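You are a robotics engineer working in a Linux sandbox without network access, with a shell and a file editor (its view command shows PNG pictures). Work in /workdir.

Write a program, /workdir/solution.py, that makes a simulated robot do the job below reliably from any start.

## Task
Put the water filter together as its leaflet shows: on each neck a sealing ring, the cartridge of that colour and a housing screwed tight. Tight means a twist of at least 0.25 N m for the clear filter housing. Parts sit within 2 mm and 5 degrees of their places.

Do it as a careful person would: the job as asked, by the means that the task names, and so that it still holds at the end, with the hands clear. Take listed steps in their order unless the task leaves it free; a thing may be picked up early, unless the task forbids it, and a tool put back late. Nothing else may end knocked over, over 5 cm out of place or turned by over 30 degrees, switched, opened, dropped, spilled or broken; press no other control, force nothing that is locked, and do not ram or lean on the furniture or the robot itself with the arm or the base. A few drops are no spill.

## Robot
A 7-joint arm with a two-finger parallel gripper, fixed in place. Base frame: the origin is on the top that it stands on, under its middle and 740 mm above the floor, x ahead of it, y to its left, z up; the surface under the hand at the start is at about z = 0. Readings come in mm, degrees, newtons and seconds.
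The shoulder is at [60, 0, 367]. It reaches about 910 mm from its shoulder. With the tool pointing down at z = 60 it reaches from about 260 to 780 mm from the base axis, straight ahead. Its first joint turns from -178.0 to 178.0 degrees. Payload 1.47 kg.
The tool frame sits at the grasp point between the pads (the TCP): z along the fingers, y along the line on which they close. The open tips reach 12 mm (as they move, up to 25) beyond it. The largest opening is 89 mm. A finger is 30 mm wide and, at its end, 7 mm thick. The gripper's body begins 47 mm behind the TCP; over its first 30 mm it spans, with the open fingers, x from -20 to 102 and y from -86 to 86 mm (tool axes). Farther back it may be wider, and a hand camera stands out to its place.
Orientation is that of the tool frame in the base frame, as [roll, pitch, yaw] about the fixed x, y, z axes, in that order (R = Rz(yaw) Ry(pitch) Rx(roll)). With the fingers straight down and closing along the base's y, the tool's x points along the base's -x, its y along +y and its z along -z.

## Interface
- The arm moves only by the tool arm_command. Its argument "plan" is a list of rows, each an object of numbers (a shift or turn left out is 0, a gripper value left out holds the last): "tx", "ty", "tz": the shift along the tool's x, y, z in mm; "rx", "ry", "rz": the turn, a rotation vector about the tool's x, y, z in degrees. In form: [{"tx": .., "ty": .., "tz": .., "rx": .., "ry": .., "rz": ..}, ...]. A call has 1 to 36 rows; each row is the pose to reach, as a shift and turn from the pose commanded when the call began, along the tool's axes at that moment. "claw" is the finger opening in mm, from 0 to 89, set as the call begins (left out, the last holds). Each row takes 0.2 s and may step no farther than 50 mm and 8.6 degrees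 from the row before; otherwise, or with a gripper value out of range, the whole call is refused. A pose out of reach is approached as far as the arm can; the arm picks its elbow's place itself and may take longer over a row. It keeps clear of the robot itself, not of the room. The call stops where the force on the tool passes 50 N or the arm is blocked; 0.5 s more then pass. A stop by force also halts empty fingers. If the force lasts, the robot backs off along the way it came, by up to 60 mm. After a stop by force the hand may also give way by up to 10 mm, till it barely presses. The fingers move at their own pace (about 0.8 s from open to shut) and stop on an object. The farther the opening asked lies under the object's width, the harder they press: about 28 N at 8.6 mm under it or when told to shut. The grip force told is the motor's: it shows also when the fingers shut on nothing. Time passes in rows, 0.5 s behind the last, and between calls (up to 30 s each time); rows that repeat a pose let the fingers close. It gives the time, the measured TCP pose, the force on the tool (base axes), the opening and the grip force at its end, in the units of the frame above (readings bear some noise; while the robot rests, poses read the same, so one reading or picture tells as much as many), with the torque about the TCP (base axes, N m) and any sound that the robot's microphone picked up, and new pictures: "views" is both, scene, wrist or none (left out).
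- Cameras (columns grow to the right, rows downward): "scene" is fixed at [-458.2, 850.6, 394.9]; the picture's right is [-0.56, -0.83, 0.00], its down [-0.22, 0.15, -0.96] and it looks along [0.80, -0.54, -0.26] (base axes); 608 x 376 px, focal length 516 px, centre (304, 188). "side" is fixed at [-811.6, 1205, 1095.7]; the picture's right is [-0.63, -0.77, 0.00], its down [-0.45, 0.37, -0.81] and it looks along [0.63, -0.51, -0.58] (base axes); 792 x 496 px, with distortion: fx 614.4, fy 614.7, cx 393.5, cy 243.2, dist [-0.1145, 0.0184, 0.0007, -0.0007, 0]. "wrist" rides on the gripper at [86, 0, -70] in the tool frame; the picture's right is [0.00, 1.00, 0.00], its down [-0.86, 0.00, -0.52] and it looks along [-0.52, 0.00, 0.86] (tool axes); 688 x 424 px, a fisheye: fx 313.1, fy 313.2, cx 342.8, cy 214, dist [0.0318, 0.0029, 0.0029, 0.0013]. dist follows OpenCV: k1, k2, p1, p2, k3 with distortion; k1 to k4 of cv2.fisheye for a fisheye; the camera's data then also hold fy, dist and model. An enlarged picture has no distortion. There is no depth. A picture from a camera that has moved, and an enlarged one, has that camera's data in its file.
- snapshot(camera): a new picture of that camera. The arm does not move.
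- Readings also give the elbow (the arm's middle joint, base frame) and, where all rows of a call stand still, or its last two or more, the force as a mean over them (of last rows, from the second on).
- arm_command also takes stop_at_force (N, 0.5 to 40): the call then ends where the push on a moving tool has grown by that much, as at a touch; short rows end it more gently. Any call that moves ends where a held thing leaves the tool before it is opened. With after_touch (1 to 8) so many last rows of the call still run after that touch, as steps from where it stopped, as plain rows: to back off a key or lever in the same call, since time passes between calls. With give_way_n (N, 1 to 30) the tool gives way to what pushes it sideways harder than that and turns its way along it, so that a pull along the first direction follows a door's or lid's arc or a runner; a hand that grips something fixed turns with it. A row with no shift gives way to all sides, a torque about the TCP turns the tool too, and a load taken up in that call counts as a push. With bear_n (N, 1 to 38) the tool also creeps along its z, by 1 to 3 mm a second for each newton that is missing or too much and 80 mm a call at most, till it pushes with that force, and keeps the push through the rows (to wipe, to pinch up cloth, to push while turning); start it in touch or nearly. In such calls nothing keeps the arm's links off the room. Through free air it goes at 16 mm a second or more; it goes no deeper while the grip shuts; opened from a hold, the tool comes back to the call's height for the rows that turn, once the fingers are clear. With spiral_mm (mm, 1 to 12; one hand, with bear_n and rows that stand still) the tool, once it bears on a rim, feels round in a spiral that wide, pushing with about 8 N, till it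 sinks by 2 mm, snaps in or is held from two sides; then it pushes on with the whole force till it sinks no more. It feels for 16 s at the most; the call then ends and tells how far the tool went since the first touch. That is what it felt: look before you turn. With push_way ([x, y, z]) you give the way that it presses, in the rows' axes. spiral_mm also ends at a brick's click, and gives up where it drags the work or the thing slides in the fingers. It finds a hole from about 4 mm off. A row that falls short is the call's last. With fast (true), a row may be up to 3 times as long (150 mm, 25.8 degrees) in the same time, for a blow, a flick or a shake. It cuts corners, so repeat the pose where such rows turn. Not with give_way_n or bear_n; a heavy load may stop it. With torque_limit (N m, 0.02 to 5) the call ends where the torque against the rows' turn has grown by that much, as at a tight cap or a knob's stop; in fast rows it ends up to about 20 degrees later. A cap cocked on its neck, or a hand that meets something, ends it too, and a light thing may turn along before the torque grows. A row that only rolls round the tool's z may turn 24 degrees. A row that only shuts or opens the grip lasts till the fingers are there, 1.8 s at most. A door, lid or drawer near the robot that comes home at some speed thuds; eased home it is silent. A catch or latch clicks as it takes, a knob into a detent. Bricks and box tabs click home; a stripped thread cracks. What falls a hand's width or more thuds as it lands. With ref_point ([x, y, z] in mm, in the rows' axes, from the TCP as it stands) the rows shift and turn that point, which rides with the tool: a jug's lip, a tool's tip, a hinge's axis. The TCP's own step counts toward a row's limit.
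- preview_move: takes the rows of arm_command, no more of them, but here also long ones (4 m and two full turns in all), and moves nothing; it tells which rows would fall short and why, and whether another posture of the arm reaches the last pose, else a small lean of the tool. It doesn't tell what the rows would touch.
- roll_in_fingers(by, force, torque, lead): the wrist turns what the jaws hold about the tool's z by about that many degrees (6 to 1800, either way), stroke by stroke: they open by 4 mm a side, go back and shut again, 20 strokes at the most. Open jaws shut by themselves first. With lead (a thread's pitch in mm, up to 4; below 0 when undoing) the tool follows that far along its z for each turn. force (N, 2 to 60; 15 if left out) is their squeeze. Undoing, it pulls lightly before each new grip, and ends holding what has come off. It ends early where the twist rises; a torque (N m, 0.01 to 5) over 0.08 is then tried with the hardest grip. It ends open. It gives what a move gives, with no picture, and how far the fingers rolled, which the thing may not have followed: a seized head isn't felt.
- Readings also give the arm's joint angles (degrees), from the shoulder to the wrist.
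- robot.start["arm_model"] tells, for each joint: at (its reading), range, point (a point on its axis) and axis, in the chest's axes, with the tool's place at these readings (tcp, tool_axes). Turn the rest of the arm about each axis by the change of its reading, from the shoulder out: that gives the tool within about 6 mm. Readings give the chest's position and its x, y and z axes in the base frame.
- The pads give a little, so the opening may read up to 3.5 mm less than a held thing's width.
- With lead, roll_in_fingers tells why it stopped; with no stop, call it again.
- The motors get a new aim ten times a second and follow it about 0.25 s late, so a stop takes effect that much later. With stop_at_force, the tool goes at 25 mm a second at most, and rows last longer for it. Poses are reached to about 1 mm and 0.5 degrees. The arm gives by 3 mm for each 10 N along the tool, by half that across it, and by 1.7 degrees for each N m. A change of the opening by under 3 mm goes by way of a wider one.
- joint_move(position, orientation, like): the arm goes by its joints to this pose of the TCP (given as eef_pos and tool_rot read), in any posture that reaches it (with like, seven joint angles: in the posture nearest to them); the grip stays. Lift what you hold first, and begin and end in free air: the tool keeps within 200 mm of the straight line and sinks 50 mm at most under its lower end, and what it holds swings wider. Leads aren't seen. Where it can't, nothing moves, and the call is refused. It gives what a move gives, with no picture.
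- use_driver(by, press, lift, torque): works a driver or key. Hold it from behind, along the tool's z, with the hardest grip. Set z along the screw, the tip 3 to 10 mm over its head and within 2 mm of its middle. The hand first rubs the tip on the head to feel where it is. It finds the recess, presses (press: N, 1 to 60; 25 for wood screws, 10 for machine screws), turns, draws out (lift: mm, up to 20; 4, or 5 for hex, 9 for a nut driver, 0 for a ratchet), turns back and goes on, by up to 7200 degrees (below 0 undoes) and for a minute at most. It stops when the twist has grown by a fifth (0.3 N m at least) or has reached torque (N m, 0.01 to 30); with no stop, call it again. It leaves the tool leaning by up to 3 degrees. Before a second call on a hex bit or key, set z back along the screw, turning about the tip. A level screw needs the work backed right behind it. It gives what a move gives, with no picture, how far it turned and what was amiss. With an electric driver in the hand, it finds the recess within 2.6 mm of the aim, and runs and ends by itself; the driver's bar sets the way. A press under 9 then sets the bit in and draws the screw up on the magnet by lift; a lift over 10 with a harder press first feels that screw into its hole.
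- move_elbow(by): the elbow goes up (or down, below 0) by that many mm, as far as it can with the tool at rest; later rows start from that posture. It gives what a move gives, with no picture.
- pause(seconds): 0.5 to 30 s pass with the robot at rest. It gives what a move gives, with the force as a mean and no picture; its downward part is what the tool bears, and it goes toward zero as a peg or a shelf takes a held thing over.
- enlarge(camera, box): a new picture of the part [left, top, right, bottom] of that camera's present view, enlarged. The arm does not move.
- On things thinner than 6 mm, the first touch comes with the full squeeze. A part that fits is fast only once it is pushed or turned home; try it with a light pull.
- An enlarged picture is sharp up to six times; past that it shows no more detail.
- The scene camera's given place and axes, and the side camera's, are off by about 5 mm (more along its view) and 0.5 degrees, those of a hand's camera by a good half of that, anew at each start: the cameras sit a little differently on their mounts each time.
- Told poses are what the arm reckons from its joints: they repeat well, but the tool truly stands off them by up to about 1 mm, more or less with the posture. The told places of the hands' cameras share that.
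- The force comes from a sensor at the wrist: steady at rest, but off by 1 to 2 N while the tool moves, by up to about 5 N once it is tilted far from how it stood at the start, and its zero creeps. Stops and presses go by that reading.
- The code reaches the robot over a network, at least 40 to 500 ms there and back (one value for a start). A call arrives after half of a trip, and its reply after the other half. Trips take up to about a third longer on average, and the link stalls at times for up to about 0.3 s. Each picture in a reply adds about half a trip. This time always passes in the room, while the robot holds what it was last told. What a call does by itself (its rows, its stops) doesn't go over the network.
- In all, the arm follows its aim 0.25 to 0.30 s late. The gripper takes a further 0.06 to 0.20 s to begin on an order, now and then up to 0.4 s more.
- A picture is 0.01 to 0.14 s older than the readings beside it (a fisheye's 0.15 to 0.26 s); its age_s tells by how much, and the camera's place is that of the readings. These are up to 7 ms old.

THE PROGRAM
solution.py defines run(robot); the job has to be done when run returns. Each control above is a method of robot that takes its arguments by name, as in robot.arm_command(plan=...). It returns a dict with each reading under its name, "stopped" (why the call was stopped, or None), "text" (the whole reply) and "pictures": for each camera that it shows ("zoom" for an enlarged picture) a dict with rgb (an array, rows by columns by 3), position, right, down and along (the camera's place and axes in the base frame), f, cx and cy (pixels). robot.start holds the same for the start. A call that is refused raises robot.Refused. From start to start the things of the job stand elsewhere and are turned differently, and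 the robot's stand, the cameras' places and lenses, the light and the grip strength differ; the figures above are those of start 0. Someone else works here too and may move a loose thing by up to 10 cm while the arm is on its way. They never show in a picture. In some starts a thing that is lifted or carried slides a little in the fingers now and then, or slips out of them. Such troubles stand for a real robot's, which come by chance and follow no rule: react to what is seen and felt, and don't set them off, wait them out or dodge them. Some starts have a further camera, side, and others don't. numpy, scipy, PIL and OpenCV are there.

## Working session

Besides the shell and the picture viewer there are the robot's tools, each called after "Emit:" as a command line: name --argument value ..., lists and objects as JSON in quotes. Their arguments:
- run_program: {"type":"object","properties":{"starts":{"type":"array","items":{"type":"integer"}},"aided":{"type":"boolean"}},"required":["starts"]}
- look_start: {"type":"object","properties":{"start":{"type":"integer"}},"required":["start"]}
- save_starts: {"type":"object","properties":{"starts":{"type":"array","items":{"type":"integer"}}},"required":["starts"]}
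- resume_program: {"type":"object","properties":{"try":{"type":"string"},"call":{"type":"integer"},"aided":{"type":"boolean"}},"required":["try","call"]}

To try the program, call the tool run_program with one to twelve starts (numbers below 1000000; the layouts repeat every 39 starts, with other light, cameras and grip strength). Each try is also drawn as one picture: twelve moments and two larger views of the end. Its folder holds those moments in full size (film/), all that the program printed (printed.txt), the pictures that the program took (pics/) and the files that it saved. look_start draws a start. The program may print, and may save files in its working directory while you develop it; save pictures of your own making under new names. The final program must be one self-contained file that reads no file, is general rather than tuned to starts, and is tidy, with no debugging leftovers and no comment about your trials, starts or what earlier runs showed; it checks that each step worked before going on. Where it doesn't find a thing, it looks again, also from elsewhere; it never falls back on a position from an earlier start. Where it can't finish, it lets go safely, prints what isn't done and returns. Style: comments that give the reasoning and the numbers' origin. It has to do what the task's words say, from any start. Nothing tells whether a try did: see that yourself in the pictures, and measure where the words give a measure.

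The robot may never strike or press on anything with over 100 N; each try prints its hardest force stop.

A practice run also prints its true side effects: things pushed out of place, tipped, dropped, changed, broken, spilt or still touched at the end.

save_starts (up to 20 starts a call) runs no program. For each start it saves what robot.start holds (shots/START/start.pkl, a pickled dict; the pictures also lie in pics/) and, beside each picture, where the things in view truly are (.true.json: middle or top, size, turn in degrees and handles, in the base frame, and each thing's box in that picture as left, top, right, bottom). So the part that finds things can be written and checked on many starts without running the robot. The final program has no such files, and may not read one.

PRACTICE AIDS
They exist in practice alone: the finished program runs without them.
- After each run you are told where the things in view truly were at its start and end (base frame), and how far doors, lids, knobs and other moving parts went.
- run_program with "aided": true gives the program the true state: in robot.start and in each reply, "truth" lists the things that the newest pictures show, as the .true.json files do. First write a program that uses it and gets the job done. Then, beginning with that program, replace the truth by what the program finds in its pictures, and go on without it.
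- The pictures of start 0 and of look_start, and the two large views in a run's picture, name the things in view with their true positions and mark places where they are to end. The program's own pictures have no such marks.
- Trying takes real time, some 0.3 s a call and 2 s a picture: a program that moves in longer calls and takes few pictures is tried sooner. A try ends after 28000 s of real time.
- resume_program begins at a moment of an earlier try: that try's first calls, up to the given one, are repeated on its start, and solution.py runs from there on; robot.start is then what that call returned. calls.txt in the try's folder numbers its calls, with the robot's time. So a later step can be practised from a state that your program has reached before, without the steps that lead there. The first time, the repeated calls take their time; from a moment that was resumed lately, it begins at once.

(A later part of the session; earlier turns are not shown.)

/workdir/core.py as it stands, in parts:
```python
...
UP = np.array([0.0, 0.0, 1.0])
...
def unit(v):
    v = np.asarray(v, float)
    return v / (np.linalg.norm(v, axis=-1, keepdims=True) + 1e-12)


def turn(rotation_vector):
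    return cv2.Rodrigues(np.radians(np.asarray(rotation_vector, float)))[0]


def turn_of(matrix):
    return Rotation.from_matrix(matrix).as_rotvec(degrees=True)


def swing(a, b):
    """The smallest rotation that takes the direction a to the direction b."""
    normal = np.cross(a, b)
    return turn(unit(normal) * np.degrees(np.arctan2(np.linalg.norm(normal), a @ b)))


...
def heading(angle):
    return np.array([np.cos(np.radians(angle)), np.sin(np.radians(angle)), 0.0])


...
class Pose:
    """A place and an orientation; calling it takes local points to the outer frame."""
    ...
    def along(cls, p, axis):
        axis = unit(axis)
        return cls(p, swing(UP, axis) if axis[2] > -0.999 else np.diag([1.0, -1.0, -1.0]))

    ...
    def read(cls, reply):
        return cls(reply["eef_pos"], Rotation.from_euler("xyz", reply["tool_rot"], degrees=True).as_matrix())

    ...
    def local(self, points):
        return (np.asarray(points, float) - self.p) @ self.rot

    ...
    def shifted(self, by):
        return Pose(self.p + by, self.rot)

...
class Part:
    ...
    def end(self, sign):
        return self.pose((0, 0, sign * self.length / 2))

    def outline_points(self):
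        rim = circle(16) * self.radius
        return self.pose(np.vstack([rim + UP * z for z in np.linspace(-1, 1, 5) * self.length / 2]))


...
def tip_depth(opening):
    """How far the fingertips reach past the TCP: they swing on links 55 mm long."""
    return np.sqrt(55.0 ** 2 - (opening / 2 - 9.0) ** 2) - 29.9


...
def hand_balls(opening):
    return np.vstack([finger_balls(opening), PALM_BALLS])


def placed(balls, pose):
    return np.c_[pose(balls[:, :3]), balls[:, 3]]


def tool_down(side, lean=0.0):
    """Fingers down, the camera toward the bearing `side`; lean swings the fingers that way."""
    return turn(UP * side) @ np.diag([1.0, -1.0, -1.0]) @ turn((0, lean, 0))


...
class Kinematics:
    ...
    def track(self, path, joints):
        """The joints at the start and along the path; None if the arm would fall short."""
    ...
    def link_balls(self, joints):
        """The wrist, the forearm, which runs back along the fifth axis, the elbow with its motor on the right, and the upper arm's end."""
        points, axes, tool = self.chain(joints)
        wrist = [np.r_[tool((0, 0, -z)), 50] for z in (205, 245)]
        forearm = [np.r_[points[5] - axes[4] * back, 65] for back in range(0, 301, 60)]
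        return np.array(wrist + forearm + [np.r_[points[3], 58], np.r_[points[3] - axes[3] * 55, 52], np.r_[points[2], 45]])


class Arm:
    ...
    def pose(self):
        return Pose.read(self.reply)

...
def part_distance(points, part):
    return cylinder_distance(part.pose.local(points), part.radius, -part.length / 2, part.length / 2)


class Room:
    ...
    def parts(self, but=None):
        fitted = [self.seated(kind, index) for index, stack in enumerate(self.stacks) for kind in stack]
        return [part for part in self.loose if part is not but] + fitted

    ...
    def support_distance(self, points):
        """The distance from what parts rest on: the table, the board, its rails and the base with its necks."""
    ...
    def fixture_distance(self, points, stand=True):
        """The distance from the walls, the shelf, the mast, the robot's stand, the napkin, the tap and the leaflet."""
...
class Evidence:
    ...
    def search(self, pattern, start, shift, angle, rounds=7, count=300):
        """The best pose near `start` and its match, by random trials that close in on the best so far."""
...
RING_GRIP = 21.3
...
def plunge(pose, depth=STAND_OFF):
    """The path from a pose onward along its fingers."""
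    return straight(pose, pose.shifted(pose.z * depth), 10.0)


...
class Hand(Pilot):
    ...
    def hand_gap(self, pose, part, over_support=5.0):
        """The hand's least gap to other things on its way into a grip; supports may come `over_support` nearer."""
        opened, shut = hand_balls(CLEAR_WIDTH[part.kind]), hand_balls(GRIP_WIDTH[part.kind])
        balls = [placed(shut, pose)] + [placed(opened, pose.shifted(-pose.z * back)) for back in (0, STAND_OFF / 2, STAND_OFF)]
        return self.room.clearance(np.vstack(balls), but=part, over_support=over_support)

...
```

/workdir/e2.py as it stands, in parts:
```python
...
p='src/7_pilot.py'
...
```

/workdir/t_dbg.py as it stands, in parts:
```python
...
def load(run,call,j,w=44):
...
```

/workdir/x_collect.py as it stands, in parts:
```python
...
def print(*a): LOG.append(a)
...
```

```bash
cd /workdir && cat > t_slip.py <<'EOF'
import glob,re,numpy as np,collections
rows=[]
for f in sorted(glob.glob('runs/0[2-3]*_start*/log.txt')):
    L=open(f).read().split('\n'); kind=None
    for i,l in enumerate(L):
        m=re.search(r'>take \((\w+)@',l)
        if m: kind=m.group(1)
        if 'take  -> True' in l:
            t0=float(l.split()[1]); jm=0; out=None; zmax=0
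            for k in L[i+1:]:
                if 'joint_move [' in k and 'REFUSED' not in k:
                    jm+=1; zmax=max(zmax,float(re.search(r'joint_move \[([^\]]*)\]',k).group(1).split()[2]))
                if 'slipped' in k: out='SLIP';break
                if 'has shifted' in k: out='SHIFT';break
                m=re.search(r'held \w+@\[([^\]]*)\]/\[([^\]]*)\] => \w+@\[([^\]]*)\]/\[([^\]]*)\]',k)
                if m:
                    a,b,c,d=[np.array(x.split(),float) for x in m.groups()]
                    dd=c-a; ang=np.linalg.norm(d-b)
                    out='slid %s %.0f'%(dd.round(1),ang) if np.linalg.norm(dd)>2.2 or ang>4 else 'ok'; break
                if '!' in k: out='other';break
            rows.append((f.split('/')[1],kind,jm,float(k.split()[1])-t0 if k else 0,zmax,out))
C=collections.Counter()
T=collections.Counter()
for r in rows:
    k=(r[1] if r[1] in('ring','housing') else 'cart', r[2]>0)
    C[k+((r[5] or 'none').split()[0],)]+=1; T[k]+=r[3]
for k in sorted(C): print(k,C[k])
print(T)
for r in rows:
    if r[5]!='ok': print(r)
EOF
python3 t_slip.py; sed -n 925,962p runs/038_start143/log.txt | grep -v "pic \|fit_part" | cut -c1-200
```

```text
('cart', False, 'SLIP') 6
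('cart', False, 'ok') 47
('cart', False, 'other') 7
('cart', False, 'slid') 7
('cart', True, 'SLIP') 2
('cart', True, 'ok') 46
('cart', True, 'slid') 9
('housing', False, 'SLIP') 1
('housing', False, 'ok') 90
('housing', False, 'slid') 7
('housing', True, 'SHIFT') 1
('housing', True, 'ok') 35
('housing', True, 'slid') 12
('ring', False, 'ok') 34
('ring', False, 'slid') 11
('ring', True, 'SHIFT') 2
('ring', True, 'SLIP') 6
('ring', True, 'ok') 42
('ring', True, 'other') 1
('ring', True, 'slid') 13
Counter({('cart', True): 1603.0, ('housing', True): 1424.0, ('ring', True): 1196.0, ('housing', False): 541.0, ('cart', False): 432.0, ('ring', False): 333.0})
('023_start12', 'ring', 3, 10.0, 109.9, 'other')
('026_start13', 'white', 5, 17.0, 250.0, 'slid [-2.5 -0.3  0.3] 1')
('026_start13', 'black', 56, 114.0, 373.7, 'SLIP')
('026_start13', 'black', 0, 0.0, 0, 'other')
('026_start13', 'black', 0, 0.0, 0, 'other')
('026_start13', 'black', 0, 0.0, 0, 'other')
('026_start13', 'black', 0, 0.0, 0, 'other')
('026_start13', 'black', 0, 0.0, 0, 'other')
('026_start13', 'black', 0, 0.0, 0, 'other')
('026_start13', 'black', 0, 0.0, 0, 'other')
('030_start52', 'white', 4, 35.0, 326.1, 'slid [-2.3 -0.5 -0.4] 1')
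('030_start52', 'housing', 0, 7.0, 0, 'SLIP')
('033_start91', 'ring', 5, 20.0, 346.1, 'SHIFT')
('033_start91', 'ring', 4, 16.0, 285.8, 'slid [-0.9 -0.4  0.2] 5')
('034_start41', 'ring', 8, 28.0, 371.6, 'SLIP')
('034_start41', 'ring', 0, 2.0, 0, 'slid [-11.2  -0.2  15.5] 22')
('034_start41', 'ring', 4, 16.0, 245.3, 'slid [-8.3 -0.2 -2.5] 16')
('034_start41', 'ring', 0, 8.0, 0, 'slid [-2.2 -0.6 -8.2] 19')
('034_start41', 'orange', 7, 27.0, 595.5, 'slid [3.4 0.  0.8] 6')
('034_start41', 'housing', 5, 23.0, 659.4, 'slid [ 3.3 -0.1  0.1] 0')
('034_start41', 'housing', 6, 34.0, 616.1, 'slid [-2.2  0.6  1.4] 3')
('034_start41', 'housing', 9, 35.0, 516.0, 'slid [ 2.1 -0.7 -0.1] 0')
('034_start44', 'housing', 0, 9.0, 0, 'slid [ 1.3 -0.2  1.9] 1')
('034_start55', 'ring', 5, 20.0, 317.9, 'slid [-10.7   0.1   3.8] 13')
('034_start55', 'white', 1, 11.0, 505.0, 'SLIP')
('034_start55', 'white', 0, 7.0, 0, 'slid [-0.1  0.2  2.2] 0')
('034_start70', 'white', 0, 3.0, 0, 'SLIP')
('034_start70', 'white', 0, 4.0, 0, 'SLIP')
('034_start70', 'black', 0, 7.0, 0, 'SLIP')
('034_start70', 'housing', 0, 12.0, 0, 'slid [ 3.  -0.7  0.4] 0')
('034_start70', 'housing', 0, 7.0, 0, 'slid [-2.5 -0.7  2.7] 5')
('034_start77', 'ring', 3, 13.0, 136.2, 'slid [ 0.8  0.4 -0.8] 4')
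('034_start77', 'white', 0, 13.0, 0, 'slid [-2.5  0.2 -0.1] 1')
('034_start77', 'black', 0, 6.0, 0, 'slid [-2.4  0.4  0.4] 1')
('037_start63', 'ring', 4, 18.0, 285.7, 'slid [ 0.5 -0.4 -0.1] 5')
('037_start66', 'housing', 4, 15.0, 385.4, 'slid [3.6 0.  6. ] 8')
('037_start72', 'ring', 0, 7.0, 0, 'slid [-0.6 -0.3 -0.8] 4')
('037_start72', 'ring', 0, 8.0, 0, 'slid [-0.7 -0.4 -0.8] 5')
('037_start72', 'housing', 0, 5.0, 0, 'slid [ 1.9  0.2 -1.3] 3')
('037_start80', 'ring', 7, 34.0, 368.3, 'SLIP')
('037_start80', 'black', 5, 25.0, 586.8, 'slid [-2.2  0.4  0.1] 1')
('037_start80', 'housing', 6, 29.0, 610.0, 'slid [ 5.4 -0.3 -2.4] 6')
('037_start80', 'housing', 18, 101.0, 495.9, 'slid [-2.6 -0.2 11. ] 5')
('037_start80', 'housing', 7, 35.0, 463.4, 'slid [-1.7  0.3 20.3] 1')
('037_start83', 'ring', 0, 7.0, 0, 'slid [ 0.7 -0.6  0.2] 4')
('037_start83', 'ring', 0, 4.0, 0, 'slid [ 0.7 -0.7  2. ] 1')
('037_start94', 'ring', 7, 22.0, 574.8, 'SLIP')
('037_start94', 'ring', 4, 16.0, 285.9, 'slid [-0.7  0.5 -1.2] 5')
('037_start94', 'white', 4, 22.0, 399.0, 'slid [ 1.3 -0.1  2.8] 2')
('037_start94', 'housing', 5, 18.0, 430.2, 'slid [-0.7  0.6  6.7] 2')
('037_start94', 'housing', 8, 41.0, 551.2, 'slid [-2.9  0.2  3.4] 4')
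('038_start118', 'ring', 4, 19.0, 245.5, 'slid [-1.3  0.1 -0.7] 7')
('038_start118', 'orange', 7, 42.0, 547.7, 'slid [ 2.  -0.2 -2.3] 3')
('038_start123', 'ring', 6, 26.0, 250.1, 'slid [ 0.6  0.3 -1.1] 6')
('038_start123', 'black', 0, 12.0, 0, 'SLIP')
('038_start123', 'orange', 23, 86.0, 473.2, 'slid [-1.7  0.3  5.5] 3')
('038_start124', 'ring', 4, 19.0, 285.9, 'slid [-1.2  0.  -0.4] 5')
('038_start124', 'ring', 3, 12.0, 128.6, 'slid [ 0.2  0.7 -1.1] 6')
('038_start128', 'ring', 0, 7.0, 0, 'slid [-0.4  0.5 -0.7] 7')
('038_start128', 'ring', 0, 8.0, 0, 'slid [-0.2  0.6 -0.3] 5')
('038_start131', 'ring', 0, 8.0, 0, 'slid [ 0.1 -0.6 -0.3] 6')
('038_start131', 'black', 0, 5.0, 0, 'SLIP')
('038_start131', 'black', 4, 14.0, 230.3, 'slid [ 1.9  0.6 -1.4] 3')
('038_start131', 'black', 0, 10.0, 0, 'slid [-1.5 -0.5  1.9] 1')
('038_start131', 'housing', 0, 11.0, 0, 'slid [ 2.1 -0.6  4.5] 0')
('038_start131', 'housing', 0, 8.0, 0, 'slid [-0.4  0.3  2.6] 1')
('038_start131', 'housing', 0, 7.0, 0, 'slid [9.1 0.4 7.2] 14')
('038_start134', 'ring', 0, 7.0, 0, 'slid [-0.9 -0.5 -1.7] 8')
('038_start134', 'ring', 0, 10.0, 0, 'slid [ 0.3 -0.9 -1. ] 6')
('038_start134', 'white', 0, 7.0, 0, 'slid [-2.5 -0.5  0.1] 1')
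('038_start142', 'ring', 4, 18.0, 202.9, 'slid [-3.9  0.3 -6.2] 8')
('038_start142', 'ring', 2, 12.0, 204.0, 'SLIP')
('038_start142', 'ring', 4, 17.0, 380.1, 'SLIP')
('038_start142', 'ring', 4, 16.0, 503.3, 'SLIP')
('038_start143', 'ring', 7, 23.0, 324.3, 'slid [-8.1 -0.2 -0.6] 15')
('038_start143', 'ring', 4, 15.0, 245.1, 'SHIFT')
('038_start143', 'orange', 0, 6.0, 0, 'slid [-0.2  0.3  2. ] 4')
('038_start143', 'orange', 0, 11.0, 0, 'SLIP')
('038_start143', 'housing', 3, 16.0, 390.9, 'SHIFT')
('038_start143', 'housing', 3, 18.0, 418.9, 'slid [3.  0.1 6.5] 9')
('038_start143', 'housing', 9, 37.0, 518.0, 'slid [-2.7 -0.6  2.2] 0')
('038_start146', 'housing', 2, 15.0, 407.0, 'slid [-0.6  0.3  3.2] 1')
('038_start149', 'ring', 5, 17.0, 280.5, 'slid [-1.3 -0.2 -1.2] 6')
('038_start149', 'black', 0, 7.0, 0, 'slid [ 2.2  0.6 -1. ] 3')
('038_start149', 'black', 7, 33.0, 484.6, 'slid [ 2.7 -0.2  0.1] 1')
 805  1467 2715   travel  -> P[280.4 296.1  70.5]/y134.1/l38 | P[280.5 296.4  70.2]/y134.2/l38 w61.6 F [0.1 0.3 0.5] J [ 42.  31.  27. 131. -59.  60. -17.] None
 808  1473 2721   feel (P[301.6 274.6  30.9]/y134.1/l38) -> False | P[301.5 274.5  30.9]/y134.3/l38 w61.6 F [0.1 0.5 0.3] J [ 41.  36.  23. 132. -67.  55. -12.] None
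 809  1475 2724   claw (0.00) -> None | P[301.4 274.6  30.9]/y134.2/l38 w47.1 F [0.  0.6 0.6] J [ 41.  36.  23. 132. -67.  55. -12.] None
 809  1475 2724  take  -> True
 809  1475 2724  >set_down ()
 812  1482 2738   joint_move [273.7 233.1 193.3] [ -6.  10.  61. 134. -18.  70. -64.] [-3.  2. -2.] None None None
 813  1483 2742   joint_move [230.5 276.9 204.7] [-50.  36.  92. 143.  -9.  57. -65.] [-4.  0.  1.] None None None
 814  1485 2746   joint_move [310.7 269.1 390.9] [-91.  63. 122. 152.  -1.  44. -66.] [-10.  -1.   3.] None None None
 816  1491 2751   travel  -> P[310.4 269.5  94.7]/y105.0/l54 | P[310.5 270.3  94.4]/y105.0/l55 w47.1 F [ 0.5  0.5 -0.2] J [-57.  64.  58. 156. -14.   6. -98.] None
 817  1491 2754  !set_down Trouble('the housing has shifted in the fingers')
 817  1491 2754 !fit Trouble('the housing has shifted in the fingers')
 817  1491 2754 >let_go ()
 817  1491 2754  >set_down ()
 819  1496 2761   travel  -> P[308.6 269.3  94.7]/y90.0/l54 | P[308.4 269.2  94.8]/y89.9/l54 w47.1 F [ 0.7  0.7 -0.5] J [-55.  66.  55. 164. -12. -16. -94.] None
```

```bash
cd /workdir && export OMP_NUM_THREADS=1 && sed -n 815,832p runs/038_start143/calls.txt | cut -c1-260; cat > t_x.py <<'EOF'
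from t_dbg import *
np.set_printoptions(suppress=True,precision=1,linewidth=200)
job=load('038_start143',790,[-52,70,50,161,-14,-18,-97],62); K=job.kinematics; room=job.room
print(room.stacks,[ (p.kind,p.pose.p) for p in room.loose])
def show(j):
    b=K.link_balls(j); 
    for x in b:
        d=[(round(float(part_distance(x[None,:3],p)[0]-x[3])),p.kind) for p in room.parts()]
        print(x, 'fix %.0f sup %.0f'%(room.fixture_distance(x[None,:3],False)[0]-x[3],room.support_distance(x[None,:3])[0]-x[3]), min(d), 'stand %.0f'%(room.fixture_distance(x[None,:3],True)[0]-x[3]))
show(job.joints)
tr=K.track(plunge(job.aim,-50),job.joints); print(tr[-1]); show(tr[-1])
EOF
python3 t_x.py; ls runs/038_start143/film
```

```text
815 1487.7 s preview_move
816 1491.0 s arm_command
817 1491.1 s enlarge
818 1494.0 s preview_move
819 1495.9 s arm_command
820 1496.0 s enlarge
821 1501.2 s arm_command
822 1502.2 s arm_command
823 1502.4 s preview_move
824 1504.4 s arm_command
825 1505.7 s preview_move
826 1507.5 s arm_command
827 1507.7 s preview_move
828 1509.5 s arm_command
829 1510.6 s preview_move
830 1513.0 s arm_command
831 1515.5 s joint_move
832 1517.3 s joint_move
[['ring', 'white', 'housing'], ['ring', 'black', 'housing'], ['ring', 'orange']] [('housing', array([318.8, 257.1,  24.5]))]
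[307.8 103.6 190.2  50. ] fix 245 sup 104 (37, 'housing') stand 137
[307.8  71.  213.3  50. ] fix 255 sup 114 (30, 'housing') stand 126
[232.2  74.7 221.6  65. ] fix 218 sup 118 (41, 'housing') stand 41
[250.6  26.9 252.8  65. ] fix 196 sup 135 (46, 'housing') stand 45
[269.  -20.9 284.   65. ] fix 184 sup 164 (74, 'housing') stand 63
[287.4 -68.8 315.2  65. ] fix 187 sup 195 (105, 'housing') stand 91
[ 305.7 -116.6  346.4   65. ] fix 202 sup 232 (144, 'housing') stand 125
[ 324.1 -164.5  377.6   65. ] fix 214 sup 276 (190, 'housing') stand 164
[ 268.4 -201.4  435.4   58. ] fix 242 sup 333 (255, 'housing') stand 153
[ 249.4 -234.5  395.8   52. ] fix 222 sup 305 (240, 'housing') stand 167
[ 229.6 -217.2  467.1   45. ] fix 223 sup 375 (303, 'housing') stand 160
[-67.2  63.1  55.  166.2 -16.4  -7.6 -96.5]
[307.8  62.8 219.1  50. ] fix 251 sup 118 (31, 'housing') stand 124
[307.8  30.2 242.3  50. ] fix 235 sup 136 (46, 'housing') stand 118
[232.1  33.6 250.   65. ] fix 194 sup 137 (51, 'housing') stand 28
[240.  -15.4 283.7  65. ] fix 176 sup 164 (74, 'housing') stand 34
[247.9 -64.5 317.3  65. ] fix 171 sup 196 (106, 'housing') stand 52
[ 255.8 -113.5  351.    65. ] fix 182 sup 232 (142, 'housing') stand 79
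[ 263.7 -162.5  384.7   65. ] fix 205 sup 271 (187, 'housing') stand 114
[ 271.6 -211.5  418.4   65. ] fix 238 sup 312 (237, 'housing') stand 153
[ 206.5 -236.8  472.5   58. ] fix 205 sup 370 (304, 'housing') stand 151
[ 185.3 -267.9  432.3   52. ] fix 242 sup 345 (287, 'orange') stand 164
[ 161.5 -241.   499.4   45. ] fix 191 sup 410 (349, 'housing') stand 160
00_0s.png
01_51s.png
02_104s.png
03_175s.png
04_277s.png
05_436s.png
06_707s.png
07_875s.png
08_1081s.png
09_1337s.png
10_1644s.png
11_2037s.png
```

View /workdir/runs/038_start143/film.png

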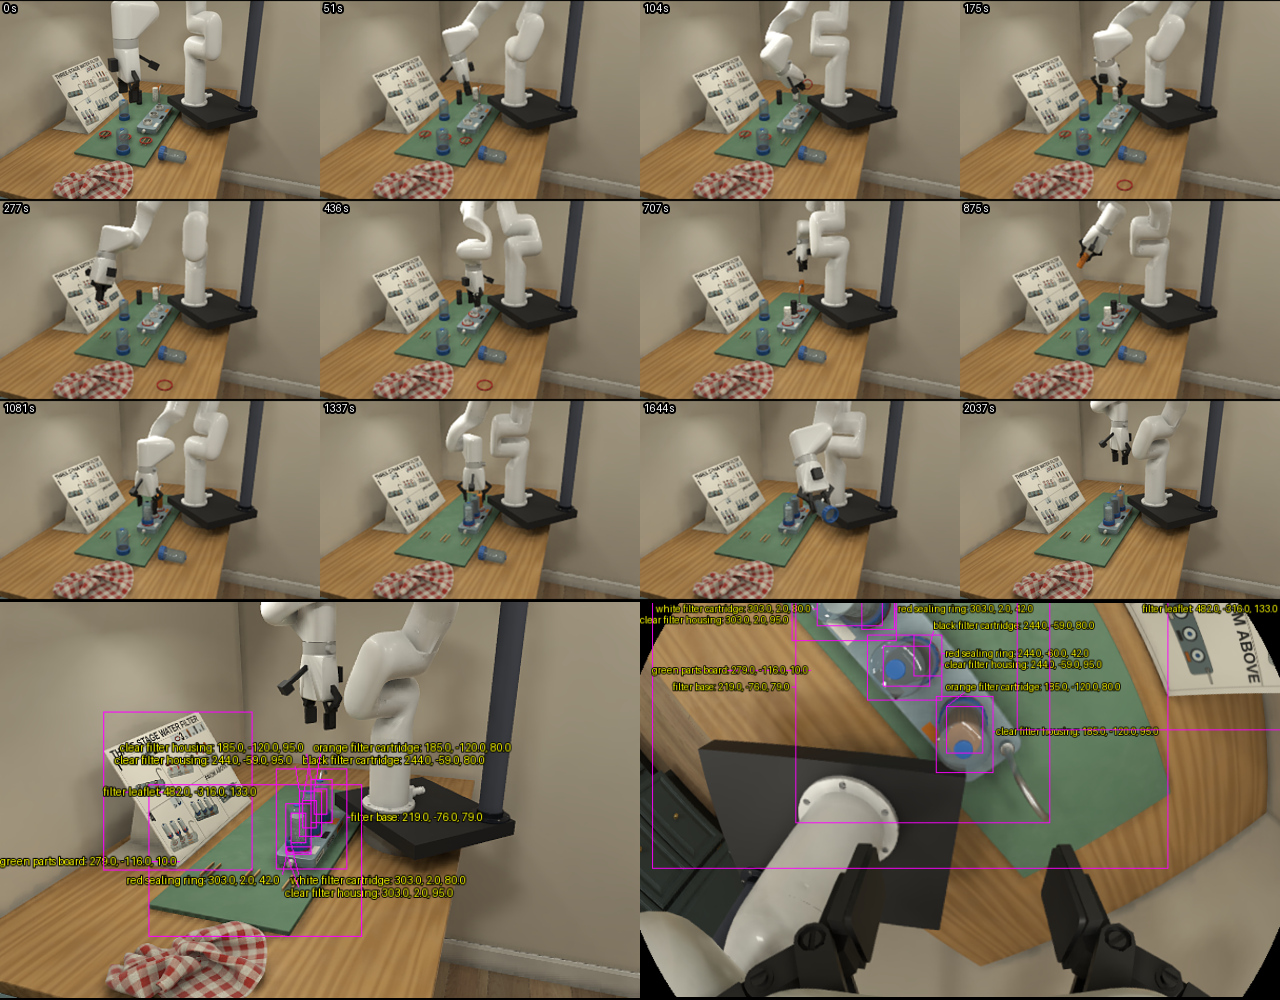

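```bash
cd /workdir && grep -v "pic \|REFUSED\|joint_move" runs/038_start124/log.txt | grep -n "could not be measured" -B12 | cut -c1-200 | head -90
```

```text
5-  12    17   29  travel  -> P[309.9  29.4 314.9]/y6.7/l5 | P[310.   29.8 314.8]/y6.6/l5 w88.8 F [ 0.2  0.2 -0.6] J [ 34. -55. -23. 159. -21.  70.  20.] None
6-  15    21   36  travel  -> P[ 153.2 -236.7  314.9]/y-68.5/l5 | P[ 153.3 -236.7  315. ]/y-68.5/l5 w88.8 F [-0.3 -0.2 -0.3] J [-16. -67. -40. 156. -39.  82.  38.] None
7-  18    24   43  travel  -> P[ 208.8 -297.2  314.6]/y-63.4/l20 | P[ 208.9 -296.7  314.9]/y-63.5/l20 w88.8 F [-0.2  0.1 -0.3] J [-11. -62. -46. 158. -53.  62.  41.] None
8-  21    28   50  travel  -> P[  49.7 -423.8  314.6]/y-91.4/l20 | P[  49.9 -423.6  314.7]/y-91.5/l20 w88.8 F [-0.5 -0.1 -0.4] J [-20. -50. -63. 142. -59.  58.  43.] None
9-  29    38   63  travel  -> P[-107.1 -358.9  314.9]/y-115.0/l5 | P[-106.8 -358.6  314.9]/y-115.0/l5 w88.8 F [ 0.4  0.2 -0.6] J [-114.  -17.   -1.  138.   -0.   54.    0.] None
10-  30    38   69  find_leaflet  -> P[ 375.3 -277.3    0. ]/y-135.7/l0
11-  30    38   69  find_napkin  -> ([582.7 233.9   0. ], 130.45)
12-  30    38   70  find_base  -> P[217.3 -95.1   0. ]/y-134.2/l0
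13-  32    48   83  travel  -> P[256.  -95.9 173.5]/y178.8/l15 | P[254.7 -95.5 173.9]/y179.2/l15 w88.8 F [0.5 0.2 0.1] J [-73. -38.  58. 164.  31.  58. 134.] None
14-  40    58   98  travel  -> P[ 241.4 -109.7  176.4]/y-31.2/l15 | P[ 241.4 -109.7  176.9]/y-31.3/l15 w88.8 F [0.2 0.2 0.2] J [-31. -24.  -1. 166.  -0.  53.   0.] None
15-  43    63  105  travel  -> P[ 216.5 -133.8  173.5]/y88.8/l15 | P[ 216.6 -133.5  173.2]/y88.9/l15 w88.8 F [0.1 0.1 0.1] J [ -16.  -35.  -40.  170.  -16.   51. -126.] None
16-  44    63  109  fit_mount  -> (P[ 2.4 -5.9 -1.3]/y0.4/l0, P[221.5 -92.2  -0. ]/y-135.2/l0, 0.44)
17:  44    63  109 !survey Trouble('the filter base could not be measured')
--
23-  57    84  138  travel  -> P[ 191.3 -325.1  293.7]/y-68.0/l10 | P[ 191.1 -324.7  293.9]/y-68.0/l10 w88.8 F [0.2 0.2 0. ] J [-62. -13.  -6. 135.  -1.  68.   1.] None
24-  60    88  145  travel  -> P[391.3  22.2 293.7]/y3.8/l10 | P[391.   22.2 292.9]/y3.9/l10 w88.8 F [0.1 0.1 0.3] J [-28. -19.  30. 138.   9.  69.  -8.] None
25-  63    91  151  travel  -> P[ 452.  -139.4  314.9]/y-19.6/l5 | P[ 451.9 -139.8  314.8]/y-19.4/l5 w88.8 F [ 0.2 -0.1 -0.2] J [-39. -14.  18. 134.   5.  54.  -4.] None
26-  66    94  157  travel  -> P[568.   29.2 314.6]/y3.3/l20 | P[568.3  29.4 313.9]/y3.1/l20 w88.8 F [-0.2 -0.3 -0.2] J [-26.  -4.  30. 130.   4.  34.  -2.] None
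27-  69    97  163  travel  -> P[388.  192.2 314.6]/y30.4/l20 | P[388.  192.2 315.1]/y30.3/l20 w88.8 F [-0.1  0.  -0.3] J [ -2. -35.  32. 153.  29.  41. -21.] None
28-  70    97  167  find_leaflet  -> P[ 375.5 -276.4    0. ]/y-135.7/l0
29-  70    97  167  find_napkin  -> ([583.6 233.    0. ], 127.37)
30-  70    97  168  find_base  -> P[218.2 -95.2   0. ]/y-133.7/l0
31-  78   111  183  travel  -> P[268.1 -47.  159.3]/y-136.0/l30 | P[268.6 -46.  159.7]/y-136.0/l30 w88.8 F [-0.4  0.  -0.1] J [  4. -11.   0. 161. -22.  56. 157.] None
32-  81   117  192  travel  -> P[ 242.4 -109.7  176.4]/y-31.0/l15 | P[ 242.6 -108.7  176.3]/y-31.2/l15 w88.8 F [0.6 0.1 0.1] J [  7. -30. -42. 165. -23.  56.  19.] None
33-  84   122  200  travel  -> P[ 217.5 -133.9  173.5]/y89.0/l15 | P[ 217.3 -134.   173.4]/y89.0/l15 w88.8 F [ 0.1 -0.2  0. ] J [  9. -62. -71. 167. -50.  69. -99.] None
34-  85   122  203  fit_mount  -> (P[ 2.8 -1.4 -3.6]/y0.2/l0, P[219.3 -97.1   0.4]/y-135.0/l0, 0.46)
35:  85   122  203 !survey Trouble('the filter base could not be measured')
```

```bash
cd /workdir && grep -v "pic \|REFUSED\|joint_move" runs/038_start123/log.txt | grep -n "!fit Trouble('the orange\|!fit Trouble('the fingers" -B32 | cut -c1-200 | head -120
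```

```text
281- 385   604 1122  >examine (orange@[  12.2 -366.5   50.4]/[ 0.  0. 57.])
282- 393   616 1133   travel  -> P[   5.4 -363.7  175.1]/y-22.4/l0 | P[   5.7 -363.3  174.7]/y-22.7/l0 w43.5 F [ 0.6  0.2 -0.1] J [-91.  -3.  -8. 149.  -1.  34. -74.] None
283- 396   621 1139   travel  -> P[  18.  -362.   175.1]/y-142.4/l0 | P[  18.7 -361.9  174.8]/y-142.6/l0 w43.5 F [0.5 0.3 0.1] J [-91.  -4.  -6. 150.  -1.  34.  47.] None
284- 397   621 1140   measure_part (orange@[  11.4 -366.6   51.7]/[ 0. -0. 57.], 1.00)
285- 397   621 1140   bore_shade  -> (1.00, 0.00)
286- 397   621 1140   bore_shade  -> (1.00, 0.00)
287- 397   621 1140  >take (orange@[  11.4 -366.6   51.7]/[ 0. -0. 57.])
288- 399   623 1142   travel  -> P[  11.5 -366.7  133.3]/y-142.6/l0 | P[  11.4 -366.7  133.2]/y-142.6/l0 w43.5 F [ 0.3 -0.2 -0.1] J [-90.   5.  -7. 150.   1.  26.  44.] None
289- 400   623 1145   fit_part  -> (orange@[  11.1 -367.1   51.8]/[-0. -0. 57.], 0.99)
290- 402   628 1150   feel (P[  11.1 -367.1   83.4]/y-142.6/l0) -> False | P[  11.3 -367.    83.2]/y-142.6/l0 w43.5 F [ 0.2 -0.1 -0.2] J [-91.  15.  -6. 149.   5.  16.  41.] None
291- 403   630 1154   claw (0.00) -> None | P[  11.3 -367.1   83.4]/y-142.6/l0 w32.1 F [ 0.3 -0.3  0.1] J [-91.  15.  -6. 149.   5.  16.  41.] None
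292- 403   630 1154  take  -> True
293- 403   630 1154  >place (2)
294- 488   716 1327   travel  -> P[ 185.3 -121.3  147.6]/y-105.4/l0 | P[ 185.2 -121.5  147.5]/y-105.5/l0 w31.2 F [ 0.2  0.  -0.4] J [ 41. -26. -67. 163. 136. -36. -61.] None
295- 488   716 1327   >align (2, 76.00)
296- 489   716 1329    fit_part  -> (orange@[ 185.4 -119.9  110.4]/[-1. -3. 57.], 0.97)
297- 489   716 1329    held orange@[ 0.1  0.  31.6]/[  0.   0. -57.] => orange@[-1.6  0.3 37.1]/[  3.   0. -57.]
298- 489   716 1330    fit_base  -> (P[247.1 -62.6  -0.1]/y-135.4/l0, 1.00)
299- 495   725 1347    travel  -> P[ 187.1 -122.3  153.1]/y-150.4/l3 | P[ 186.4 -122.2  152.9]/y-150.3/l3 w31.2 F [ 0.3 -0.1 -0.4] J [ 48. -30. -69. 163. 131. -42.  -7.] None
300- 496   725 1350    fit_part  -> (orange@[ 185.  -122.4  119.1]/[-7. -4. 57.], 0.77)
301- 496   725 1350    held orange@[-1.6  0.3 37.1]/[  3.   0. -57.] => orange@[-0.5  0.6 33.9]/[ 11.   0. -56.]
302- 496   725 1350    fit_base  -> (P[247.3 -62.5  -0.1]/y-135.3/l0, 0.88)
303- 499   727 1357    fit_part  -> (orange@[ 186.  -122.4  116.9]/[-1. -1. 57.], 0.82)
304- 499   727 1357    held orange@[-0.5  0.6 33.9]/[ 11.   0. -56.] => orange@[ 0.1  0.9 33.1]/[ 12.  -0. -56.]
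305- 499   727 1357    fit_base  -> (P[246.5 -62.6  -0.1]/y-135.4/l0, 0.98)
306- 502   730 1363   feel (P[ 192.5 -119.5  112.3]/y-150.4/l12) -> True | P[ 192.3 -119.7  131.4]/y-150.4/l12 w31.2 F [0.3 0.  1.2] J [ 84. -20. -98. 159. 132. -39.   2.] stopped in row 6: the force 
307- 503   732 1365   >align (2, 76.00)
308- 504   732 1368    fit_part  -> (orange@[ 185.6 -122.5  115.8]/[-0. -0. 57.], 0.81)
309- 504   732 1368    held orange@[ 0.1  0.9 33.1]/[ 12.  -0. -56.] => orange@[ 0.5  0.7 33. ]/[ 12.  -0. -56.]
310- 504   732 1368    fit_base  -> (P[247.3 -62.7  -0.1]/y-135.3/l0, 0.98)
311- 507   735 1374   feel (P[ 193.7 -119.2  112.1]/y-150.4/l12) -> True | P[ 194.4 -119.2  130.6]/y-150.4/l12 w31.2 F [0.5 0.4 0.9] J [ 86. -20. -98. 159. 131. -39.   3.] stopped in row 6: the force 
312- 508   736 1377  !place Trouble('the orange cartridge does not go onto its neck')
313: 508   736 1377 !fit Trouble('the orange cartridge does not go onto its neck')
--
405- 652   985 1919   roll_in_fingers [306.8  -2.  134.4] [ 16. -19. -22. 174. -17.  25. -64.] [-3.  7.  0.] 60.00 1 None
406- 654   994 1939   roll_in_fingers [305.2  -2.5 134.4] [ 16. -19. -22. 174. -16.  25. -65.] [0. 9. 0.] 60.00 1 None
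407- 656  1004 1958   roll_in_fingers [306.6  -2.  134.2] [ 16. -19. -22. 173. -16.  25. -64.] [2. 3. 0.] 60.00 1 None
408- 658  1013 1973   roll_in_fingers [306.5  -2.4 134.1] [ 16. -19. -21. 173. -16.  25. -64.] [ 3.  6. -1.] 60.00 1 None
409- 660  1023 1993   roll_in_fingers [306.4  -1.4 134.6] [ 16. -19. -21. 173. -15.  25. -65.] [2. 6. 0.] 60.00 1 None
410- 662  1032 2017   roll_in_fingers [305.1  -1.3 135.5] [ 15. -19. -20. 174. -15.  26. -65.] [6. 7. 0.] 60.00 1 None
411- 664  1042 2038   roll_in_fingers [303.9  -1.2 137.1] [ 14. -20. -19. 174. -16.  26. -64.] [-5.  9. -1.] 60.00 1 None
412- 666  1051 2061   roll_in_fingers [301.1  -1.  138.4] [ 14. -21. -19. 174. -15.  27. -65.] [-1.  7.  0.] 60.00 1 None
413- 668  1060 2084   roll_in_fingers [300.4  -3.3 139.9] [ 13. -22. -19. 174. -16.  27. -65.] [0. 9. 0.] 60.00 1 None
414- 670  1069 2105   roll_in_fingers [301.6  -3.1 141.8] [ 13. -22. -19. 174. -15.  28. -65.] [1. 5. 0.] 60.00 1 None
415- 672  1079 2142   roll_in_fingers [301.9   5.3 140.8] [  21.  -22.  -26.  174.  -21.   28. -100.] [0. 2. 0.] 40.00 2 the twist at the wrist rose to the torque asked for
416- 674  1096 2144  >sits_home (housing@[306.   -2.1 100.8]/[-0. -0. 57.], 0)
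417- 675  1096 2146   fit_part  -> (housing@[306.9  -1.4  91. ]/[ 6. -2. 57.], 0.38)
418- 677  1098 2149   travel  -> P[252.  -91.2 242.9]/y101.6/l15 | P[251.6 -91.2 242.8]/y101.8/l15 w72.0 F [ 0.5  0.1 -0.4] J [   4.  -50.  -40.  164.  -18.   69. -116.] None
419- 680  1103 2157   travel  -> P[312.6 -83.8 232.2]/y-18.4/l15 | P[312.6 -84.  232.5]/y-18.3/l15 w72.0 F [ 0.3 -0.1 -0.2] J [-10. -20.  -8. 152.  -3.  64.   3.] None
420- 683  1108 2165   travel  -> P[268.5 -41.6 242.9]/y-138.4/l15 | P[268.  -41.6 242.6]/y-138.6/l15 w72.0 F [ 0.7 -0.2 -0.4] J [-14. -40.  13. 164.  -3.  66. 135.] None
421- 684  1108 2168   fit_base  -> (P[243.6 -56.2  -0.1]/y-132.9/l0, 0.96)
422- 684  1108 2168   fit_part  -> (housing@[301.4   6.   94.6]/[ 0.  0. 57.], 0.84)
423- 684  1108 2168  sits_home  -> True
424- 684  1108 2168 >fit (housing, 1)
425- 684  1108 2168  >examine (housing@[497.6 127.4  60.5]/[ 1.  1. 57.])
426- 686  1114 2174   travel  -> P[491.2 130.9 185.2]/y-28.8/l0 | P[491.7 131.3 185.5]/y-28.9/l0 w72.0 F [ 0.2  0.1 -0.6] J [  4.   9.  12. 132.  -3.  39.  48.] None
427- 689  1118 2182   travel  -> P[494.1 121.  185.2]/y61.2/l0 | P[493.8 120.6 185.3]/y61.1/l0 w72.0 F [ 0.1  0.6 -0.6] J [ -4.  10.  20. 132.  -5.  39. -42.] None
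428- 690  1118 2184   measure_part (housing@[493.9 127.4  62.4]/[-0.  0. 57.], 0.96)
429- 690  1118 2184  >take (housing@[493.9 127.4  62.4]/[-0.  0. 57.])
430- 691  1120 2186   claw (62.00) -> None | P[493.8 120.6 185.3]/y61.0/l0 w62.0 F [ 0.2  0.4 -0.5] J [ -4.  10.  20. 132.  -5.  39. -42.] None
431- 693  1122 2189   travel  -> P[493.8 127.4 149.3]/y61.4/l0 | P[493.6 127.5 149.2]/y61.5/l0 w62.0 F [ 0.3  0.2 -0.3] J [ -3.  15.  19. 132.  -9.  34. -39.] None
432- 694  1122 2191   fit_part  -> (housing@[493.8 128.3  62.3]/[-0.  0. 57.], 0.99)
433- 696  1127 2199   feel (P[493.8 128.3  99.3]/y61.4/l0) -> False | P[494.2 128.3  99.7]/y61.5/l0 w62.0 F [ 0.5  0.1 -0.2] J [ -0.  22.  16. 132. -14.  27. -35.] None
434- 697  1129 2201   claw (0.00) -> None | P[494.2 128.2  99.7]/y61.5/l0 w0.0 F [ 0.5  0.  -0.4] J [ -0.  22.  16. 132. -14.  27. -35.] None
435- 698  1130 2203   claw (62.00) -> None | P[494.2 128.3  99.6]/y61.5/l0 w61.6 F [ 0.4 -0.1 -0.3] J [ -0.  22.  16. 132. -14.  27. -35.] None
436- 698  1130 2203  !take Trouble('the fingers missed the housing')
437: 698  1130 2203 !fit Trouble('the fingers missed the housing')
```

```bash
cd /workdir && export OMP_NUM_THREADS=1 && cat > t_x.py <<'EOF'
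from t_dbg import *
np.set_printoptions(suppress=True,precision=1,linewidth=200)
job=load('038_start142',493,[32,24,-49,130,31,38,39],24); K=job.kinematics; room=job.room
ring=[p for p in room.loose if p.kind=='ring'][0]; ring.pose=Pose.along((491.4,-147.1,20.3),(-32,25,40))
print([(p.kind,p.pose.p) for p in room.loose]); print('leaf local',room.leaflet.local(ring.pose.p),'board',room.board.local(ring.pose.p), 'ring gap to leaflet', room.fixture_distance(ring.outline_points()).min())
def parts_gap(pose):
    opened, shut = hand_balls(24), hand_balls(11)
    b=np.vstack([placed(shut, pose)] + [placed(opened, pose.shifted(-pose.z * back)) for back in (0, 25, 50)])
    return [round(float((d-b[:,3]).min()),1) for d in [room.fixture_distance(b[:,:3]),room.support_distance(b[:,:3])]+[part_distance(b[:,:3],p) for p in room.parts(ring) if p.kind in('housing','orange')]]
for share in (1,0.75,0.5,0.25,0):
  axis=unit(turn(turn_of(swing(UP,ring.pose.z))*share)@UP); out=[]
  for side in range(0,360,15):
    for hand in (-90,90):
        outward = swing(UP, ring.pose.z) @ heading(side)
        place = ring.end(-1) + outward * RING_GRIP + axis * tip_depth(24)
        pose = Pose(place, swing(UP, axis) @ tool_down(side + hand))
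        out.append((round(job.hand_gap(pose,ring),1),side,hand,parts_gap(pose)))
  print(share, sorted(out,reverse=True)[:4]); print('   w/o parts', sorted(out,key=lambda o:-min(o[3][0],o[3][1]+5))[:3])
EOF
python3 t_x.py; ls runs/038_start142/pics | sed -n 1,400p | tr '\n' ' ' | cut -c1-300; ls runs/038_start124/pics | head -40 | tr '\n' ' '
```

```text
[('ring', array([ 491.4, -147.1,   20.3])), ('housing', array([747. ,  38.7,  24.7])), ('housing', array([492.6, -71.2,  62.6])), ('housing', array([439.8, 249.3,  61.6])), ('white', array([ 104.4, -312.9,   55.5])), ('black', array([  96.1, -241.9,   53.4])), ('orange', array([ 379.2, -156.9,   51.7]))]
leaf local [-164.7   -5.4   20.3] board [-77.5 171.9  20.3] ring gap to leaflet 3.1830295751131814
1 [(-1.1, 285, 90, [-0.7, 14.8, 236.7, 4.2, 254.7, -1.1]), (-1.5, 270, 90, [0.1, 13.3, 257.2, -1.5, 256.4, 2.3]), (-4.0, 300, 90, [-0.6, 16.3, 220.2, -4.0, 251.8, 2.9]), (-5.3, 270, -90, [0.1, 13.3, 264.6, -1.5, 256.4, -5.3])]
   w/o parts [(-31.7, 45, -90, [8.2, 6.5, 220.0, -31.7, 218.1, 21.6]), (-17.0, 225, 90, [6.7, 5.8, 260.3, -5.8, 253.5, -17.0]), (-31.4, 30, -90, [6.2, 8.5, 221.2, -31.4, 221.9, 20.3])]
0.75 [(-3.3, 315, -90, [-3.3, 20.6, 262.9, 1.7, 274.1, 8.3]), (-3.5, 270, 90, [-3.5, 15.2, 254.8, -2.7, 281.1, 8.3]), (-4.0, 330, -90, [-4.0, 19.6, 258.7, -3.3, 268.8, 27.6]), (-4.2, 300, 90, [-4.2, 19.0, 218.5, -0.3, 276.6, 19.9])]
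   w/o parts [(-32.1, 45, -90, [6.2, 8.6, 218.3, -32.1, 244.3, 26.4]), (-32.1, 45, 90, [6.2, 8.6, 218.3, -32.1, 232.6, 26.4]), (-31.7, 60, -90, [6.2, 0.5, 218.7, -31.7, 240.4, 28.7])]
0.5 [(-3.7, 240, 90, [-1.4, 10.8, 256.6, -3.7, 301.6, 13.1]), (-3.7, 240, -90, [-1.4, 10.8, 256.6, -3.7, 300.5, 13.1]), (-4.0, 210, 90, [2.0, 1.4, 255.4, -0.5, 294.5, -4.0]), (-4.0, 210, -90, [2.0, 1.4, 255.4, -0.5, 256.3, -4.0])]
   w/o parts [(-25.5, 45, -90, [4.1, 9.2, 216.4, -25.5, 270.6, 35.3]), (-25.5, 45, 90, [4.1, 9.2, 216.4, -25.5, 241.9, 35.3]), (-30.8, 60, -90, [3.6, 0.8, 216.6, -30.8, 265.8, 39.0])]
0.25 [(0.3, 225, -90, [0.3, 9.9, 254.9, 4.3, 290.5, 21.8]), (-0.7, 210, -90, [-0.7, 1.3, 253.4, 4.4, 270.5, 11.7]), (-0.9, 195, -90, [-0.9, -5.1, 254.3, 3.7, 255.6, 4.3]), (-3.7, 240, -90, [-3.7, 12.3, 255.0, 0.4, 313.5, 14.3])]
   w/o parts [(-13.9, 45, 90, [1.8, 10.8, 214.5, -13.9, 257.4, 48.5]), (-23.4, 60, 90, [1.3, 2.9, 214.4, -23.4, 274.7, 50.9]), (-30.3, 75, 90, [0.7, -2.4, 220.5, -30.3, 281.8, 28.8])]
0 [(-1.7, 225, -90, [-1.7, 11.6, 252.9, 15.4, 303.4, 37.8]), (-3.0, 210, -90, [-3.0, 3.3, 251.3, 14.4, 284.7, 27.8]), (-4.0, 195, -90, [-3.5, -2.2, 251.7, -4.0, 271.4, 18.1]), (-4.3, 45, 90, [-0.2, 13.0, 212.4, -4.3, 271.6, 60.5])]
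   w/o parts [(-4.3, 45, 90, [-0.2, 13.0, 212.4, -4.3, 271.6, 60.5]), (-12.7, 60, 90, [-0.7, 5.5, 212.3, -12.7, 288.2, 54.1]), (-19.8, 75, 90, [-1.6, 1.0, 218.1, -19.8, 298.0, 30.4])]
000_scene.json 000_scene.png 000_side.json 000_side.png 000_wrist.json 000_wrist.png 010_wrist.json 010_wrist.png 014_wrist.json 014_wrist.png 018_wrist.json 018_wrist.png 021_wrist.json 021_wrist.png 025_wrist.json 025_wrist.png 028_wrist.json 028_wrist.png 032_wrist.json 032_wrist.png 040_wrist.js
000_scene.json 000_scene.png 000_side.json 000_side.png 000_wrist.json 000_wrist.png 005_wrist.json 005_wrist.png 008_wrist.json 008_wrist.png 012_wrist.json 012_wrist.png 015_wrist.json 015_wrist.png 019_wrist.json 019_wrist.png 022_wrist.json 022_wrist.png 026_wrist.json 026_wrist.png 035_wrist.json 035_wrist.png 040_zoom.json 040_zoom.png 049_zoom.json 049_zoom.png 053_zoom.json 053_zoom.png 059_wrist.json 059_wrist.png 062_wrist.json 062_wrist.png 066_wrist.json 066_wrist.png 069_wrist.json 069_wrist.png 073_wrist.json 073_wrist.png 076_wrist.json 076_wrist.png 
```

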